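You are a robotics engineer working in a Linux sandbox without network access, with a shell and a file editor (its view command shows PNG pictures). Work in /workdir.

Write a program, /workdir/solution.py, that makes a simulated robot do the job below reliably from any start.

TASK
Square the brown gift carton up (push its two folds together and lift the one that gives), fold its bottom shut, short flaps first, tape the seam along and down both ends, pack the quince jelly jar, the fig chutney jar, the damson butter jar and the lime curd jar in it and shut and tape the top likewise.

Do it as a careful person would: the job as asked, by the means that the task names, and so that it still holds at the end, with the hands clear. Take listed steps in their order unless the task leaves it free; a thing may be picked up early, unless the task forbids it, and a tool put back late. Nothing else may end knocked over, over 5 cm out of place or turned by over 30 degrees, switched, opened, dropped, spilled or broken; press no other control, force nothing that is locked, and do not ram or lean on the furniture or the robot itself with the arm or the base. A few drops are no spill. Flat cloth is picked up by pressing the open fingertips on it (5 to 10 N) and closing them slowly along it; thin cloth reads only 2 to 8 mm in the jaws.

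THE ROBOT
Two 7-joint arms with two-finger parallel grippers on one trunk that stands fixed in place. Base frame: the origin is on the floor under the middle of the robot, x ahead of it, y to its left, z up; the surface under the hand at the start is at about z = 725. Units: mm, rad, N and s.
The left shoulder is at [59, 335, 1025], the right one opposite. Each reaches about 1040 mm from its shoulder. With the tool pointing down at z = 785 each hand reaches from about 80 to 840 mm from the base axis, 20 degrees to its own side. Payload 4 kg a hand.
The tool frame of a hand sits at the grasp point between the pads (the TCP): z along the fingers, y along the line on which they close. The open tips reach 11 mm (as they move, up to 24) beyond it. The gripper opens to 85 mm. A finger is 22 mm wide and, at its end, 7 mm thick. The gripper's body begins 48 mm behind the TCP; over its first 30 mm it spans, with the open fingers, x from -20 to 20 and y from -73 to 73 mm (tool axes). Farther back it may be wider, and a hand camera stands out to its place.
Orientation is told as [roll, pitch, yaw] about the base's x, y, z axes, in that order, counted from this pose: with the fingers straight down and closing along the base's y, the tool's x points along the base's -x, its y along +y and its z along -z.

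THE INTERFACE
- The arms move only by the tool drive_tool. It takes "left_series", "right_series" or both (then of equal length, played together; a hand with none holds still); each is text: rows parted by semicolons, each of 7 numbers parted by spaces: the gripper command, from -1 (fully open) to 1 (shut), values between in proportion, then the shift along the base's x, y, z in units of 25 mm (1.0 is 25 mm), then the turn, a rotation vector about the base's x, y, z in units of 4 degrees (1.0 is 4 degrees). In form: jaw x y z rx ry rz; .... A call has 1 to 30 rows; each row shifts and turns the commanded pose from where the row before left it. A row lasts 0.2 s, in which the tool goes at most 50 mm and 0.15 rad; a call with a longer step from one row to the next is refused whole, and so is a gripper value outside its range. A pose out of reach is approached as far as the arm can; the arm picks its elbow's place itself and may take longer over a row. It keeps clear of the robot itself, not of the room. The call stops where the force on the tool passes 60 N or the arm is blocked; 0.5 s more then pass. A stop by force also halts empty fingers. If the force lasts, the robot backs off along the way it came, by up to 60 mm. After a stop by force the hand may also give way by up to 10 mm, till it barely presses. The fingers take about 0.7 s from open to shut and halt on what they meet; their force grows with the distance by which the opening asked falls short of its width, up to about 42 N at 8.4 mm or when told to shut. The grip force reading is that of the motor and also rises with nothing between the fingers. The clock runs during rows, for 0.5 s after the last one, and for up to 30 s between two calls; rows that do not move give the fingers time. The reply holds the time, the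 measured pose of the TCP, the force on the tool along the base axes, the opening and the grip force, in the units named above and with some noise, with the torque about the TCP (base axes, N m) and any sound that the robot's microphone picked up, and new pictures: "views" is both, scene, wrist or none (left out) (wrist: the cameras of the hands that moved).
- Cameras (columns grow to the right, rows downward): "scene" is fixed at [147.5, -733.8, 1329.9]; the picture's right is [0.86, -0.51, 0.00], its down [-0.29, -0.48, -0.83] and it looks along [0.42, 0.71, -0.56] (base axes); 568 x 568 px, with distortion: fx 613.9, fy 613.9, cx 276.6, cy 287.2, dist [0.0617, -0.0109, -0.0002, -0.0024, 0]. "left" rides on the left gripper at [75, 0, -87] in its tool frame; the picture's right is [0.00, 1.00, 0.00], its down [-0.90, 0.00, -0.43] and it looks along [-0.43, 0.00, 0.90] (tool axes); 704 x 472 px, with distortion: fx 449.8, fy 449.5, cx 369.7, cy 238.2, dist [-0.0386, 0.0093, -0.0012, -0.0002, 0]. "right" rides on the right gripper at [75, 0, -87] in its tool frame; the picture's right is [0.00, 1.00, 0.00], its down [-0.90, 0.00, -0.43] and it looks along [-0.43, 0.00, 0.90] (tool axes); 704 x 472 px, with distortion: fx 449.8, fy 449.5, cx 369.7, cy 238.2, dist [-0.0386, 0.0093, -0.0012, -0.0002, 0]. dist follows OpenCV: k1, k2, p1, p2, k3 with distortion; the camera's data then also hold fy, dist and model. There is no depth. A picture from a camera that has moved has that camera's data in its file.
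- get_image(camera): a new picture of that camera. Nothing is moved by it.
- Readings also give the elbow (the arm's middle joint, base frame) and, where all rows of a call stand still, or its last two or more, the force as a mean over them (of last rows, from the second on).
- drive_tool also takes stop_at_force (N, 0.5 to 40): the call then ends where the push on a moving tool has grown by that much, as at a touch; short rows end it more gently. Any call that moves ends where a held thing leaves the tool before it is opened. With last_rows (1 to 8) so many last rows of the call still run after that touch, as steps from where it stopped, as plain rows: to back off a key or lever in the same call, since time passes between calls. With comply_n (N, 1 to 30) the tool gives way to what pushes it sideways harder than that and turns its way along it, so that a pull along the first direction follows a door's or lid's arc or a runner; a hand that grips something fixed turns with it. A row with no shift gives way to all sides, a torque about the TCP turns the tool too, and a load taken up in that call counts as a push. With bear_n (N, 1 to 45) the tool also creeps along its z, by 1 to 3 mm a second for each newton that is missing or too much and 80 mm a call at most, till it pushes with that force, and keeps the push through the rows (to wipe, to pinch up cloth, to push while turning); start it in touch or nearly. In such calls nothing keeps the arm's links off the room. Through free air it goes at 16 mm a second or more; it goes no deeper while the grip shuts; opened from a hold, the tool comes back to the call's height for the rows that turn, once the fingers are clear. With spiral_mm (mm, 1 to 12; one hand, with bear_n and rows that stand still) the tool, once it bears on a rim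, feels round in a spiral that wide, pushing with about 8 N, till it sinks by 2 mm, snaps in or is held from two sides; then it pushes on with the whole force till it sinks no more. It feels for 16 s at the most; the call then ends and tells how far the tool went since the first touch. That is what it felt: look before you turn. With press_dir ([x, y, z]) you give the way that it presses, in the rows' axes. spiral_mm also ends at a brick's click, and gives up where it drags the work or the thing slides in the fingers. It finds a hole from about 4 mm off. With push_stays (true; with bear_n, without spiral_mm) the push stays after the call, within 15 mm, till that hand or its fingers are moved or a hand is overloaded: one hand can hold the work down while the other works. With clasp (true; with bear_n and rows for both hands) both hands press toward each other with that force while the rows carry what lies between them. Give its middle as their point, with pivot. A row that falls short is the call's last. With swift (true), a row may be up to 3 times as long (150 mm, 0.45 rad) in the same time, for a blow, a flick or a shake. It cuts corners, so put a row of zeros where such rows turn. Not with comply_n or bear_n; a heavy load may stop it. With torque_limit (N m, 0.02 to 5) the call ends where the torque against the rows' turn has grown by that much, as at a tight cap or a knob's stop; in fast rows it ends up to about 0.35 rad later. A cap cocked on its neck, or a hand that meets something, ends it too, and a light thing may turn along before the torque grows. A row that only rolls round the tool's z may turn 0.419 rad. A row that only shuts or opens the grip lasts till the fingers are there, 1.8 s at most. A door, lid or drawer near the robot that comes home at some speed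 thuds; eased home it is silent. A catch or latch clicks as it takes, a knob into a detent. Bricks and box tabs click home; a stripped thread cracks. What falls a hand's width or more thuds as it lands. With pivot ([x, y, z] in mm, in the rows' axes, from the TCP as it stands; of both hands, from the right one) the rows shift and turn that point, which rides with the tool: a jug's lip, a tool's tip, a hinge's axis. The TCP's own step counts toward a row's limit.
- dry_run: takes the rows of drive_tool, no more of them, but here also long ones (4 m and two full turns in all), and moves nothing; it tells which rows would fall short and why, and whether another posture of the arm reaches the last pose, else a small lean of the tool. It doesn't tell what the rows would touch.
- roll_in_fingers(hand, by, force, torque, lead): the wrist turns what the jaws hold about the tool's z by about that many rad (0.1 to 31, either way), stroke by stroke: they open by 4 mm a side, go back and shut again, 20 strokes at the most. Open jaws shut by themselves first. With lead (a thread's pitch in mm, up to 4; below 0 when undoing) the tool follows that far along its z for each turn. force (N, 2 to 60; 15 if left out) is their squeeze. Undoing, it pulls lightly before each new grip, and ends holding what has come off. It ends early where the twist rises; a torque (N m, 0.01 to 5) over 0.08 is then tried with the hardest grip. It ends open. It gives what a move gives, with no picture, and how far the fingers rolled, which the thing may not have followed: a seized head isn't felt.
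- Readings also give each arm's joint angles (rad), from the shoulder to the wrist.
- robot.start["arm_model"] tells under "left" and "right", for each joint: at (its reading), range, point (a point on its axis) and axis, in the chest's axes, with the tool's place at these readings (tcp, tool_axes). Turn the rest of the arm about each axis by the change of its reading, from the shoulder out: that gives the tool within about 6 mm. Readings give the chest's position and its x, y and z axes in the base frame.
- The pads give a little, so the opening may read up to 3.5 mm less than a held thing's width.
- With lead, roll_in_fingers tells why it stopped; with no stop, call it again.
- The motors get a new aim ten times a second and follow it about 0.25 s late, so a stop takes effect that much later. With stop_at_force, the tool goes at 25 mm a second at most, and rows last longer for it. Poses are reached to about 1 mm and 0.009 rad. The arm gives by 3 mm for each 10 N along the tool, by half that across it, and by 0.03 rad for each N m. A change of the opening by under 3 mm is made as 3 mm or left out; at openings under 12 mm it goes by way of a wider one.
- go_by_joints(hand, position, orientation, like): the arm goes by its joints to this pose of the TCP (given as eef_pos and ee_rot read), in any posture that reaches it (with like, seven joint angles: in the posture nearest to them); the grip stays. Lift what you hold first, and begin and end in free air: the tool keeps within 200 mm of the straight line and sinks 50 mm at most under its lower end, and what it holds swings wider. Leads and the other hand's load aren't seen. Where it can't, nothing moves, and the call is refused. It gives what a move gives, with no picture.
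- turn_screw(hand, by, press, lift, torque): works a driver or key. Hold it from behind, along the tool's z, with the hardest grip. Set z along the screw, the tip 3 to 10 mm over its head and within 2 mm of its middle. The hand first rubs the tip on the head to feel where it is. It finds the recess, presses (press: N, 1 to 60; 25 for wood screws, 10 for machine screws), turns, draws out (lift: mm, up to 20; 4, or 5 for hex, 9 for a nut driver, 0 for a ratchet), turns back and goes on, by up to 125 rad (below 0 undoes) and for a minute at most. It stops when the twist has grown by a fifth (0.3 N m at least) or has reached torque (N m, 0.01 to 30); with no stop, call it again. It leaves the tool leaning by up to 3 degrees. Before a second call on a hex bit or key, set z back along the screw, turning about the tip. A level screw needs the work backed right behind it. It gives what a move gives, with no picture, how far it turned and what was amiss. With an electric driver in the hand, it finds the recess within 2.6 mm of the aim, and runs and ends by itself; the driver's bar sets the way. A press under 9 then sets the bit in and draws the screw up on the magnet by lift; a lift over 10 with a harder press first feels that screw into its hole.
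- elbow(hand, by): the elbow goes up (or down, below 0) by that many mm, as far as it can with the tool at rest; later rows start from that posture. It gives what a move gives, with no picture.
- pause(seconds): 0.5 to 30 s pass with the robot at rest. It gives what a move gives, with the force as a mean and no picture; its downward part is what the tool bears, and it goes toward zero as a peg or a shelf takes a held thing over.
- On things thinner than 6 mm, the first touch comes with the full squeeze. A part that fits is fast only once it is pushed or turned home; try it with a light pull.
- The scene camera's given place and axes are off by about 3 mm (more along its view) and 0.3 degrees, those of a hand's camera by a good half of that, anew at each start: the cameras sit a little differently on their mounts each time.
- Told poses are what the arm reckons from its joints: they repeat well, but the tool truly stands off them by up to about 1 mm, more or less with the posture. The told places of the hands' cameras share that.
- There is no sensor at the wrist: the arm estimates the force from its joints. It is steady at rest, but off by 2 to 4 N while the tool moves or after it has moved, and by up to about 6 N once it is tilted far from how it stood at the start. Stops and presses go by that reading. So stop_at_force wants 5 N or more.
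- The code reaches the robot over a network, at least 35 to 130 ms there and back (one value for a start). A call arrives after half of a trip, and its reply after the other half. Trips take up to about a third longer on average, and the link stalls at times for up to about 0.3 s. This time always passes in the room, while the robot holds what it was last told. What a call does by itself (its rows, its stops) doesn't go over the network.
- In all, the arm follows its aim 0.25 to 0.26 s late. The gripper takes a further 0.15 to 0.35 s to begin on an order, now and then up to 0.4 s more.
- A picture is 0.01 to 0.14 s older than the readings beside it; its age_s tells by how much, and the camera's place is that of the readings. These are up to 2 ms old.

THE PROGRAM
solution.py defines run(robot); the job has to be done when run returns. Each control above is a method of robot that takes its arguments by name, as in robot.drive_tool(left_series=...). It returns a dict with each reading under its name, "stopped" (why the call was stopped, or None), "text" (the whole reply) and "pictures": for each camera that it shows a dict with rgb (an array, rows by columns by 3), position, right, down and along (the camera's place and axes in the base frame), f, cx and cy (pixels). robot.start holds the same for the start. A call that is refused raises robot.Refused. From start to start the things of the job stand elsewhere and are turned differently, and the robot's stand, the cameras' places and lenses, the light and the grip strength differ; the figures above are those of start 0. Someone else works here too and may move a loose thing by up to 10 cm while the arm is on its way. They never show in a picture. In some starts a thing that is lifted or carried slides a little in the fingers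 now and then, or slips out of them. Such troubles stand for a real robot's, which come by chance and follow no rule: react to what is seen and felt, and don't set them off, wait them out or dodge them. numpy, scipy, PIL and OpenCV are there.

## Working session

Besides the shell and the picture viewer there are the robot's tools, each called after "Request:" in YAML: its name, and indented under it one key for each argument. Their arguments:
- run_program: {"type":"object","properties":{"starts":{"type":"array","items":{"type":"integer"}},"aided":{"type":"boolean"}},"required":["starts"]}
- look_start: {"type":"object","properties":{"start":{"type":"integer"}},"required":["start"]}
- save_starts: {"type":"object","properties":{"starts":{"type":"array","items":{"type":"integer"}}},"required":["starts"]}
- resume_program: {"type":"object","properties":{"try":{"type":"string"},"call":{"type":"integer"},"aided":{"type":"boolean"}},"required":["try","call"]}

Start 0 reads:
clock: 0.0
left_eef_pos: [500.0, 213.3, 1033.0]
left_ee_rot: [0.0, -0.002, 0.002]
left_force: [0.0, 0.0, 0.0]
left_wrist_torque: [0.0, 0.0, 0.0]
left_grip_width: 85.1
left_grip_force: 0.0
left_joint angles: [-0.115, 0.422, -0.567, 1.435, 0.227, 1.349, 2.679]
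left_elbow: [228.0, 356.1, 1410.1]
right_eef_pos: [493.5, -227.6, 1061.0]
right_ee_rot: [-0.002, 0.0, 0.005]
right_force: [0.0, 0.0, 0.0]
right_wrist_torque: [0.0, 0.0, 0.0]
right_grip_width: 85.1
right_grip_force: 0.0
right_joint angles: [-0.424, 0.545, -1.121, 1.386, 0.487, 1.508, 2.48]
right_elbow: [251.0, -426.0, 1388.1]
chest position: [-0.1, -0.1, 1024.8]
chest axes: [[1.0, 0.0004, 0.0], [-0.0004, 1.0, 0.0], [0.0, 0.0, 1.0]]
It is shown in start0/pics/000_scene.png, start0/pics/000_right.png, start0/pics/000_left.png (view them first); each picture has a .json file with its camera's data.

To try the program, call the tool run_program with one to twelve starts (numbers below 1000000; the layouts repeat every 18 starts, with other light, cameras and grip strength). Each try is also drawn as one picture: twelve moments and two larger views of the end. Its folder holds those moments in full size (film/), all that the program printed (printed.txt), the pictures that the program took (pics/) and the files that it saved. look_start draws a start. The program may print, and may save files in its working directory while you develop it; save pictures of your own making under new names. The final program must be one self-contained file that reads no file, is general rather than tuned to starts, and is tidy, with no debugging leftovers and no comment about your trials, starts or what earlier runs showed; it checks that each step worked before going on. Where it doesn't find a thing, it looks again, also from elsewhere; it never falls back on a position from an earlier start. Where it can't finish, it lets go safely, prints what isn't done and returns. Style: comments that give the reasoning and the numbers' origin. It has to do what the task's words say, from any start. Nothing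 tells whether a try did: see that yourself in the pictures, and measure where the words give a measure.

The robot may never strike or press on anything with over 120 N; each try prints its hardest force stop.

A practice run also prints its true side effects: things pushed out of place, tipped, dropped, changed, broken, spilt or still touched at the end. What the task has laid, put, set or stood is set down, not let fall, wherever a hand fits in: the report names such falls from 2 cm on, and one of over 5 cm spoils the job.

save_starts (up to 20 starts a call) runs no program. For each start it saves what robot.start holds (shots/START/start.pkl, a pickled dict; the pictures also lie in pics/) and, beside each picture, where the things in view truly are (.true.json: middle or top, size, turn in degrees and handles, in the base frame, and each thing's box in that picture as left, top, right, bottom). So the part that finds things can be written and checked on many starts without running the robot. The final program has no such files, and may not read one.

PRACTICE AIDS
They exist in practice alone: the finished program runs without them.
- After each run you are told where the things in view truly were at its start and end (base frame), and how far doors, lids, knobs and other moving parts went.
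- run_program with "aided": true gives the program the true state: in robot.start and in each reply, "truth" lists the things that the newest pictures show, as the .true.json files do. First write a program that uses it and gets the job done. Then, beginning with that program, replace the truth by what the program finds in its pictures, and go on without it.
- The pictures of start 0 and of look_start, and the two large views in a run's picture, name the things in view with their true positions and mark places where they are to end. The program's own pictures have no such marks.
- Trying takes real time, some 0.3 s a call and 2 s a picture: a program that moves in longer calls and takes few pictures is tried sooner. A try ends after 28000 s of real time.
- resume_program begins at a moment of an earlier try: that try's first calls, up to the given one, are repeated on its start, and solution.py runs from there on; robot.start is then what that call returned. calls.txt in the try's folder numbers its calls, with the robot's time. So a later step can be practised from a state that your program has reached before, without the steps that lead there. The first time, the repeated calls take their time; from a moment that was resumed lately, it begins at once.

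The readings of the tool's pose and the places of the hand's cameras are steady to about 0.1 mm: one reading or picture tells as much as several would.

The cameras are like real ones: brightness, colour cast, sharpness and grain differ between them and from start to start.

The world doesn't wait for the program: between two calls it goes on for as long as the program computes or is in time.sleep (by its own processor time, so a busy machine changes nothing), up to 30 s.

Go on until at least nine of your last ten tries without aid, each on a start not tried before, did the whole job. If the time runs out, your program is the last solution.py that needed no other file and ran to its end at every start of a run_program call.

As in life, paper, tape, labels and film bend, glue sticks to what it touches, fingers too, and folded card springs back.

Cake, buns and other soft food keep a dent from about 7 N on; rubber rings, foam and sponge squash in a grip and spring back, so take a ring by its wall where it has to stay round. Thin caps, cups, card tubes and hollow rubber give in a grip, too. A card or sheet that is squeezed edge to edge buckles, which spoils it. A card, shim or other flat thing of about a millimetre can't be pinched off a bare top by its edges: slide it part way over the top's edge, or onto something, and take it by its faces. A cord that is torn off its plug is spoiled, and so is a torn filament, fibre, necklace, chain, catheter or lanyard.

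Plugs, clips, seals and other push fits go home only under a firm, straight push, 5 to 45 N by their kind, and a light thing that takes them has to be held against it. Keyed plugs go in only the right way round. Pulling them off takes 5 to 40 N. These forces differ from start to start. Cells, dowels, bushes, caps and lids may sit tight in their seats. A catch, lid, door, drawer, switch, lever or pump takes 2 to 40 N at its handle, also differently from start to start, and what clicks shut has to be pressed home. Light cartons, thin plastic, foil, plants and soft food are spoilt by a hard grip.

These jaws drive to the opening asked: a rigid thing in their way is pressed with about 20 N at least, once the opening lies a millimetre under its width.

```bash
cd /workdir; ls -laR . | head -50; cat start0/pics/*.json; nproc; free -g; python3 -V; pip list 2>/dev/null
```

```text
.:
total 16
drwxr-xr-x  4 agent agent 4096 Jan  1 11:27 .
drwxr-xr-x 22 root  root  4096 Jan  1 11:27 ..
drwxr-xr-x  2 agent agent 4096 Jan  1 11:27 pics
drwxr-xr-x  3 agent agent 4096 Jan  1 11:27 start0

./pics:
total 8
drwxr-xr-x 2 agent agent 4096 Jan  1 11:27 .
drwxr-xr-x 4 agent agent 4096 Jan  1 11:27 ..

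./start0:
total 12
drwxr-xr-x 3 agent agent 4096 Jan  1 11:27 .
drwxr-xr-x 4 agent agent 4096 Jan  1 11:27 ..
drwxr-xr-x 2 agent agent 4096 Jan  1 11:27 pics

./start0/pics:
total 1304
drwxr-xr-x 2 agent agent   4096 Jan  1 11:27 .
drwxr-xr-x 3 agent agent   4096 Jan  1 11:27 ..
-rw-r--r-- 1 agent agent    268 Jan  1  1970 000_left.json
-rw-r--r-- 1 agent agent 472932 Jan  1  1970 000_left.png
-rw-r--r-- 1 agent agent    270 Jan  1  1970 000_right.json
-rw-r--r-- 1 agent agent 382344 Jan  1  1970 000_right.png
-rw-r--r-- 1 agent agent    277 Jan  1  1970 000_scene.json
-rw-r--r-- 1 agent agent 451617 Jan  1  1970 000_scene.png
{"position": [424.5, 213.2, 1119.9], "right": [-0.002, 1.0, -0.0], "down": [0.9023, 0.0017, 0.431], "along": [0.431, 0.0008, -0.9023], "f": 449.8, "cx": 369.7, "cy": 238.2, "fy": 449.5, "dist": [-0.0386, 0.0093, -0.0012, -0.0002, 0], "model": "radial", "age_s": 0.019}{"position": [419.1, -228.6, 1147.9], "right": [-0.0054, 1.0, -0.0013], "down": [0.9028, 0.0053, 0.43], "along": [0.43, 0.0012, -0.9029], "f": 449.8, "cx": 369.7, "cy": 238.2, "fy": 449.5, "dist": [-0.0386, 0.0093, -0.0012, -0.0002, 0], "model": "radial", "age_s": 0.05}{"position": [147.5, -733.8, 1329.9], "right": [0.8594, -0.5113, 0.0], "down": [-0.2885, -0.4849, -0.8256], "along": [0.4221, 0.7095, -0.5643], "f": 613.9, "cx": 276.6, "cy": 287.2, "fy": 613.9, "dist": [0.0617, -0.0109, -0.0002, -0.0024, 0], "model": "radial", "age_s": 0.033}2
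               total        used        free      shared  buff/cache   available
Mem:               3           0           3           0           0           3
Swap:              0           0           0
Python 3.13.15
```

View /workdir/start0/pics/000_scene.png

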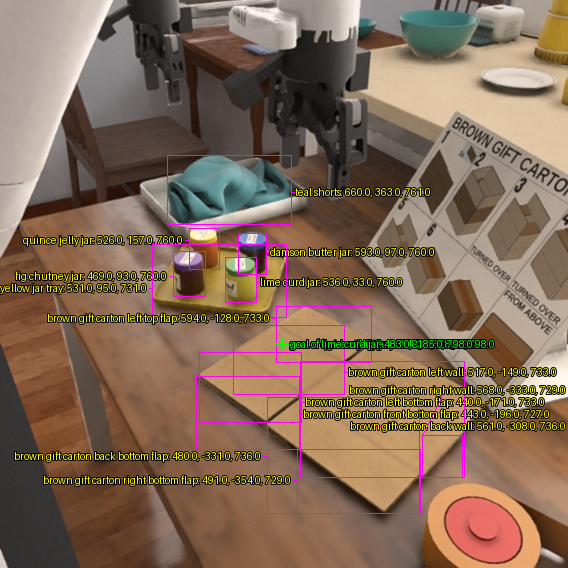

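View /workdir/start0/pics/000_left.png

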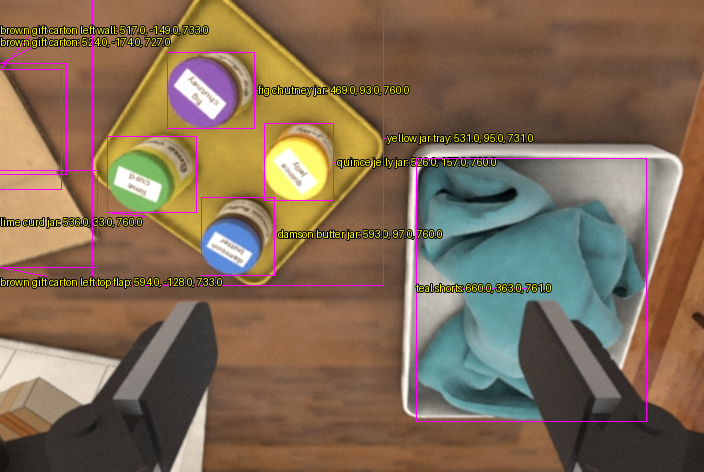

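View /workdir/start0/pics/000_right.png

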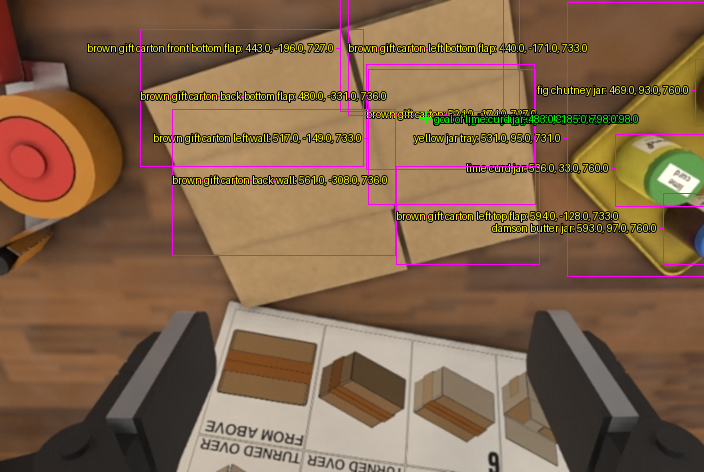

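Request:
save_starts:
  starts: [0,1,2,3,4,5,6,7,8,9,10,11,12,13,14,15,16,17]

```text
shots/0: start.pkl, pics/000_scene.true.json, pics/000_right.true.json, pics/000_left.true.json
shots/1: start.pkl, pics/000_scene.true.json, pics/000_right.true.json, pics/000_left.true.json
shots/2: start.pkl, pics/000_scene.true.json, pics/000_right.true.json, pics/000_left.true.json
shots/3: start.pkl, pics/000_scene.true.json, pics/000_right.true.json, pics/000_left.true.json
shots/4: start.pkl, pics/000_scene.true.json, pics/000_right.true.json, pics/000_left.true.json
shots/5: start.pkl, pics/000_scene.true.json, pics/000_right.true.json, pics/000_left.true.json
shots/6: start.pkl, pics/000_scene.true.json, pics/000_right.true.json, pics/000_left.true.json
shots/7: start.pkl, pics/000_scene.true.json, pics/000_right.true.json, pics/000_left.true.json
shots/8: start.pkl, pics/000_scene.true.json, pics/000_right.true.json, pics/000_left.true.json
shots/9: start.pkl, pics/000_scene.true.json, pics/000_right.true.json, pics/000_left.true.json
shots/10: start.pkl, pics/000_scene.true.json, pics/000_right.true.json, pics/000_left.true.json
shots/11: start.pkl, pics/000_scene.true.json, pics/000_right.true.json, pics/000_left.true.json
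shots/12: start.pkl, pics/000_scene.true.json, pics/000_right.true.json, pics/000_left.true.json
shots/13: start.pkl, pics/000_scene.true.json, pics/000_right.true.json, pics/000_left.true.json
shots/14: start.pkl, pics/000_scene.true.json, pics/000_right.true.json, pics/000_left.true.json
shots/15: start.pkl, pics/000_scene.true.json, pics/000_right.true.json, pics/000_left.true.json
shots/16: start.pkl, pics/000_scene.true.json, pics/000_right.true.json, pics/000_left.true.json
shots/17: start.pkl, pics/000_scene.true.json, pics/000_right.true.json, pics/000_left.true.json
```

Request:
look_start:
  start: 1

```text
clock: 0.0
left_eef_pos: [441.7, 128.0, 1054.3]
left_ee_rot: [0.0, 0.0, 0.0]
left_force: [0.0, 0.0, 0.0]
left_wrist_torque: [0.0, 0.0, 0.0]
left_grip_width: 85.3
left_grip_force: 0.0
left_joint angles: [0.117, 0.346, -0.524, 1.459, 0.173, 1.382, 2.494]
left_elbow: [199.2, 319.9, 1422.0]
right_eef_pos: [479.3, -256.8, 1027.8]
right_ee_rot: [0.002, 0.0, 0.0]
right_force: [0.0, 0.0, 0.0]
right_wrist_torque: [0.0, 0.0, 0.0]
right_grip_width: 85.3
right_grip_force: 0.0
right_joint angles: [-0.606, 0.653, -1.367, 1.534, 0.639, 1.475, 2.361]
right_elbow: [259.9, -480.9, 1362.9]
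chest position: [-0.0, -0.0, 1024.9]
chest axes: [[1.0, 0.0004, 0.0], [-0.0004, 1.0, 0.0], [0.0, 0.0, 1.0]]
pictures: runs/002_start1/pics/000_scene.png, runs/002_start1/pics/000_right.png, runs/002_start1/pics/000_left.png
```

```bash
cd /workdir; ls shots/0 shots/0/pics; cat shots/0/pics/000_scene.true.json; echo; python3 -c "
import pickle
s=pickle.load(open('shots/0/start.pkl','rb'))
for k,v in s.items():
    if k=='pictures':
        for c,p in v.items(): print(c,{a:(b if a!='rgb' else b.shape) for a,b in p.items()})
    else: print(k,':',v)
"
```

```text
shots/0:
pics
start.pkl

shots/0/pics:
000_left.json
000_left.png
000_left.true.json
000_right.json
000_right.png
000_right.true.json
000_scene.json
000_scene.png
000_scene.true.json
{"time_s": 0.0, "things": [{"name": "brown gift carton", "centre": [524.0, -174.0, 727.0], "size": [190.0, 96.0, 4.0], "yaw": -74.0, "tilt": 0, "foot_top_z": [725.0, 728.0]}, {"name": "quince jelly jar", "centre": [526.0, 157.0, 760.0], "size": [50.0, 50.0, 62.0], "yaw": -144.0, "tilt": 0, "foot_top_z": [729.0, 791.0], "box": [189, 228, 219, 269]}, {"name": "brown gift carton inside", "top": [483.0, -185.0, 798.0], "size": [178.0, 128.0], "yaw": -74.0}, {"name": "fig chutney jar", "centre": [469.0, 93.0, 760.0], "size": [50.0, 50.0, 62.0], "yaw": -135.0, "tilt": 0, "foot_top_z": [729.0, 791.0], "box": [173, 251, 205, 296]}, {"name": "damson butter jar", "centre": [593.0, 97.0, 760.0], "size": [50.0, 50.0, 62.0], "yaw": -126.0, "tilt": 0, "foot_top_z": [729.0, 791.0], "box": [238, 233, 266, 274]}, {"name": "lime curd jar", "centre": [536.0, 33.0, 760.0], "size": [50.0, 50.0, 62.0], "yaw": -117.0, "tilt": 0, "foot_top_z": [729.0, 791.0], "box": [225, 257, 256, 302]}, {"name": "yellow jar tray", "centre": [531.0, 95.0, 731.0], "size": [190.0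, 200.0, 12.0], "yaw": -132.0, "tilt": 0, "foot_top_z": [725.0, 737.0], "box": [152, 244, 286, 317]}, {"name": "brown gift carton left bottom flap", "centre": [440.0, -171.0, 733.0], "handles": [[420.0, -200.0, 734.0]], "moves": "turns", "axis": [0.27, -0.96, 0.03], "pivot": [474.0, -161.0, 733.0], "now": 0.0, "shut_open": [90.0, 0.0], "box": [199, 352, 301, 422]}, {"name": "brown gift carton left wall", "centre": [517.0, -149.0, 733.0], "moves": "turns", "axis": [-0.96, -0.27, 0.0], "pivot": [536.0, -217.0, 734.0], "now": 2.0, "shut_open": [90.0, 0.0], "box": [233, 325, 344, 394]}, {"name": "brown gift carton front bottom flap", "centre": [443.0, -196.0, 727.0], "handles": [[408.0, -174.0, 727.0]], "moves": "turns", "axis": [-0.27, 0.96, 0.0], "pivot": [477.0, -186.0, 727.0], "now": 0.0, "shut_open": [90.0, 0.0], "box": [196, 376, 299, 449]}, {"name": "brown gift carton back bottom flap", "centre": [480.0, -331.0, 736.0], "handles": [[462.0, -368.0, 736.0]], "moves": "turns", "axis": [0.27, -0.96, 0.0], "pivot": [515.0, -321.0, 736.0], "now": 0.0, "shut_open": [90.0, 0.0], "box": [267, 397, 419, 513]}, {"name": "brown gift carton back wall", "centre": [561.0, -308.0, 736.0], "moves": "turns", "axis": [-0.96, -0.27, 0.0], "pivot": [587.0, -400.0, 734.0], "now": 178.0, "shut_open": [90.0, 0.0], "box": [300, 361, 464, 477]}, {"name": "teal shorts", "centre": [660.0, 363.0, 761.0], "corners": [[567.0, 420.0, 744.0], [541.0, 265.0, 739.0], [786.0, 274.0, 746.0], [812.0, 432.0, 773.0]], "top_z": 824.0, "own_corners": [[621.0, 315.0, 730.0], [731.0, 335.0, 730.0], [748.0, 312.0, 754.0], [618.0, 272.0, 734.0]], "lies_open": 0.2, "neck": [746.0, 355.0, 774.0], "box": [167, 155, 291, 224]}, {"name": "brown gift carton right bottom flap", "centre": [491.0, -354.0, 729.0], "handles":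 [[459.0, -340.0, 728.0]], "moves": "turns", "axis": [-0.27, 0.96, -0.03], "pivot": [525.0, -344.0, 729.0], "now": -0.0, "shut_open": [90.0, 0.0], "box": [297, 449, 420, 513]}, {"name": "brown gift carton right wall", "centre": [568.0, -333.0, 729.0], "moves": "turns", "axis": [-0.96, -0.27, 0.0], "pivot": [549.0, -265.0, 728.0], "now": 2.0, "shut_open": [90.0, 0.0], "box": [422, 435, 462, 477]}, {"name": "brown gift carton left top flap", "centre": [594.0, -128.0, 733.0], "handles": [[620.0, -121.0, 733.0]], "moves": "turns", "axis": [-0.27, 0.96, -0.03], "pivot": [560.0, -137.0, 733.0], "now": 0.0, "shut_open": [90.0, 0.0], "box": [276, 306, 371, 362]}]}
stopped : None
text : clock: 0.0
left_eef_pos: [500.0, 213.3, 1033.0]
left_ee_rot: [0.0, -0.002, 0.002]
left_force: [0.0, 0.0, 0.0]
left_wrist_torque: [0.0, 0.0, 0.0]
left_grip_width: 85.1
left_grip_force: 0.0
left_joint angles: [-0.115, 0.422, -0.567, 1.435, 0.227, 1.349, 2.679]
left_elbow: [228.0, 356.1, 1410.1]
right_eef_pos: [493.5, -227.6, 1061.0]
right_ee_rot: [-0.002, 0.0, 0.005]
right_force: [0.0, 0.0, 0.0]
right_wrist_torque: [0.0, 0.0, 0.0]
right_grip_width: 85.1
right_grip_force: 0.0
right_joint angles: [-0.424, 0.545, -1.121, 1.386, 0.487, 1.508, 2.48]
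right_elbow: [251.0, -426.0, 1388.1]
chest position: [-0.1, -0.1, 1024.8]
chest axes: [[1.0, 0.0004, 0.0], [-0.0004, 1.0, 0.0], [0.0, 0.0, 1.0]]
clock : 0.0
left_eef_pos : [500.0, 213.3, 1033.0]
left_ee_rot : [0.0, -0.002, 0.002]
left_force : [0.0, 0.0, 0.0]
left_wrist_torque : [0.0, 0.0, 0.0]
left_grip_width : 85.1
left_grip_force : 0.0
left_joint angles : [-0.115, 0.422, -0.567, 1.435, 0.227, 1.349, 2.679]
left_elbow : [228.0, 356.1, 1410.1]
right_eef_pos : [493.5, -227.6, 1061.0]
right_ee_rot : [-0.002, 0.0, 0.005]
right_force : [0.0, 0.0, 0.0]
right_wrist_torque : [0.0, 0.0, 0.0]
right_grip_width : 85.1
right_grip_force : 0.0
right_joint angles : [-0.424, 0.545, -1.121, 1.386, 0.487, 1.508, 2.48]
right_elbow : [251.0, -426.0, 1388.1]
chest position : [-0.1, -0.1, 1024.8]
chest axes : [[1.0, 0.0004, 0.0], [-0.0004, 1.0, 0.0], [0.0, 0.0, 1.0]]
scene {'position': array([ 147.5, -733.8, 1329.9]), 'right': array([ 0.8594, -0.5113,  0.    ]), 'down': array([-0.2885, -0.4849, -0.8256]), 'along': array([ 0.4221,  0.7095, -0.5643]), 'f': 613.9, 'cx': 276.6, 'cy': 287.2, 'fy': 613.9, 'dist': array([ 0.0617, -0.0109, -0.0002, -0.0024,  0.    ]), 'model': 'radial', 'age_s': 0.033, 'rgb': (568, 568, 3)}
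right {'position': array([ 419.1, -228.6, 1147.9]), 'right': array([-0.0054,  1.    , -0.0013]), 'down': array([0.9028, 0.0053, 0.43  ]), 'along': array([ 0.43  ,  0.0012, -0.9029]), 'f': 449.8, 'cx': 369.7, 'cy': 238.2, 'fy': 449.5, 'dist': array([-0.0386,  0.0093, -0.0012, -0.0002,  0.    ]), 'model': 'radial', 'age_s': 0.05, 'rgb': (472, 704, 3)}
left {'position': array([ 424.5,  213.2, 1119.9]), 'right': array([-0.002,  1.   , -0.   ]), 'down': array([0.9023, 0.0017, 0.431 ]), 'along': array([ 4.310e-01,  8.000e-04, -9.023e-01]), 'f': 449.8, 'cx': 369.7, 'cy': 238.2, 'fy': 449.5, 'dist': array([-0.0386,  0.0093, -0.0012, -0.0002,  0.    ]), 'model': 'radial', 'age_s': 0.019, 'rgb': (472, 704, 3)}
arm_model : {'left': {'at': [-0.11554, 0.42289, -0.56636, 1.43431, 0.22742, 1.34896, 2.67891], 'range': [[-3.05433, 3.05433], [-2.19911, 2.19911], [-3.05433, 3.05433], [0.03491, 2.53073], [-3.05433, 3.05433], [-2.04204, 2.04204], [-3.05433, 3.05433]], 'point': [[60.0, 330.0, -128.4], [59.4, 335.3, 0.0], [144.4, 351.6, 191.8], [227.7, 355.9, 385.1], [407.4, 259.7, 340.9], [499.9, 213.6, 317.7], [500.0, 213.4, 150.2]], 'axis': [[0.0, 0.0, -1.0], [-0.1152, 0.9933, 0.0], [0.4077, 0.0473, 0.9119], [0.3889, 0.8946, -0.2202], [0.874, -0.4338, -0.219], [0.4446, 0.8957, -0.0002], [0.0009, -0.0007, -1.0]], 'slides': [False, False, False, False, False, False, False], 'tcp': [500.1, 213.3, 8.2], 'tool_axes': [[-1.0, -0.002, -0.0009], [-0.002, 1.0, -0.0007], [0.0009, -0.0007, -1.0]]}, 'right': {'at': [-0.42324, 0.54454, -1.1198, 1.38527, 0.4873, 1.50814, 2.48046], 'range': [[-3.05433, 3.05433], [-2.19911, 2.19911], [-3.05433, 3.05433], [0.03491, 2.53073], [-3.05433, 3.05433], [-2.04204, 2.04204], [-3.05433, 3.05433]], 'point': [[60.0, -330.0, -128.4], [57.8, -334.9, 0.0], [154.5, -385.5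, 180.0], [250.6, -425.7, 362.9], [410.7, -292.6, 352.5], [493.7, -227.1, 345.7], [493.6, -227.3, 178.3]], 'axis': [[0.0, 0.0, 1.0], [0.4108, 0.9117, 0.0], [-0.4723, 0.2128, -0.8554], [-0.5229, 0.7136, 0.4662], [-0.7845, -0.6168, 0.0641], [-0.6181, 0.7861, -0.0013], [0.0004, 0.0019, 1.0]], 'slides': [False, False, False, False, False, False, False], 'tcp': [493.5, -227.6, 36.2], 'tool_axes': [[-1.0, -0.0052, 0.0004], [-0.0052, 1.0, -0.0019], [-0.0004, -0.0019, -1.0]]}}
```

```bash
cd /workdir; mkdir -p tmp; python3 -c "
import pickle,cv2,numpy as np
ims=[]
for i in range(18):
    s=pickle.load(open(f'shots/{i}/start.pkl','rb'))
    im=s['pictures']['scene']['rgb'][:,:,::-1].copy()
    im=cv2.resize(im,(568,568))
    cv2.putText(im,str(i),(10,30),0,1,(0,0,255),2)
    ims.append(im)
for k in range(3):
    cv2.imwrite(f'tmp/sc{k}.png',np.vstack([np.hstack(ims[6*k:6*k+3]),np.hstack(ims[6*k+3:6*k+6])]))
"
```

```text
(no output)
```

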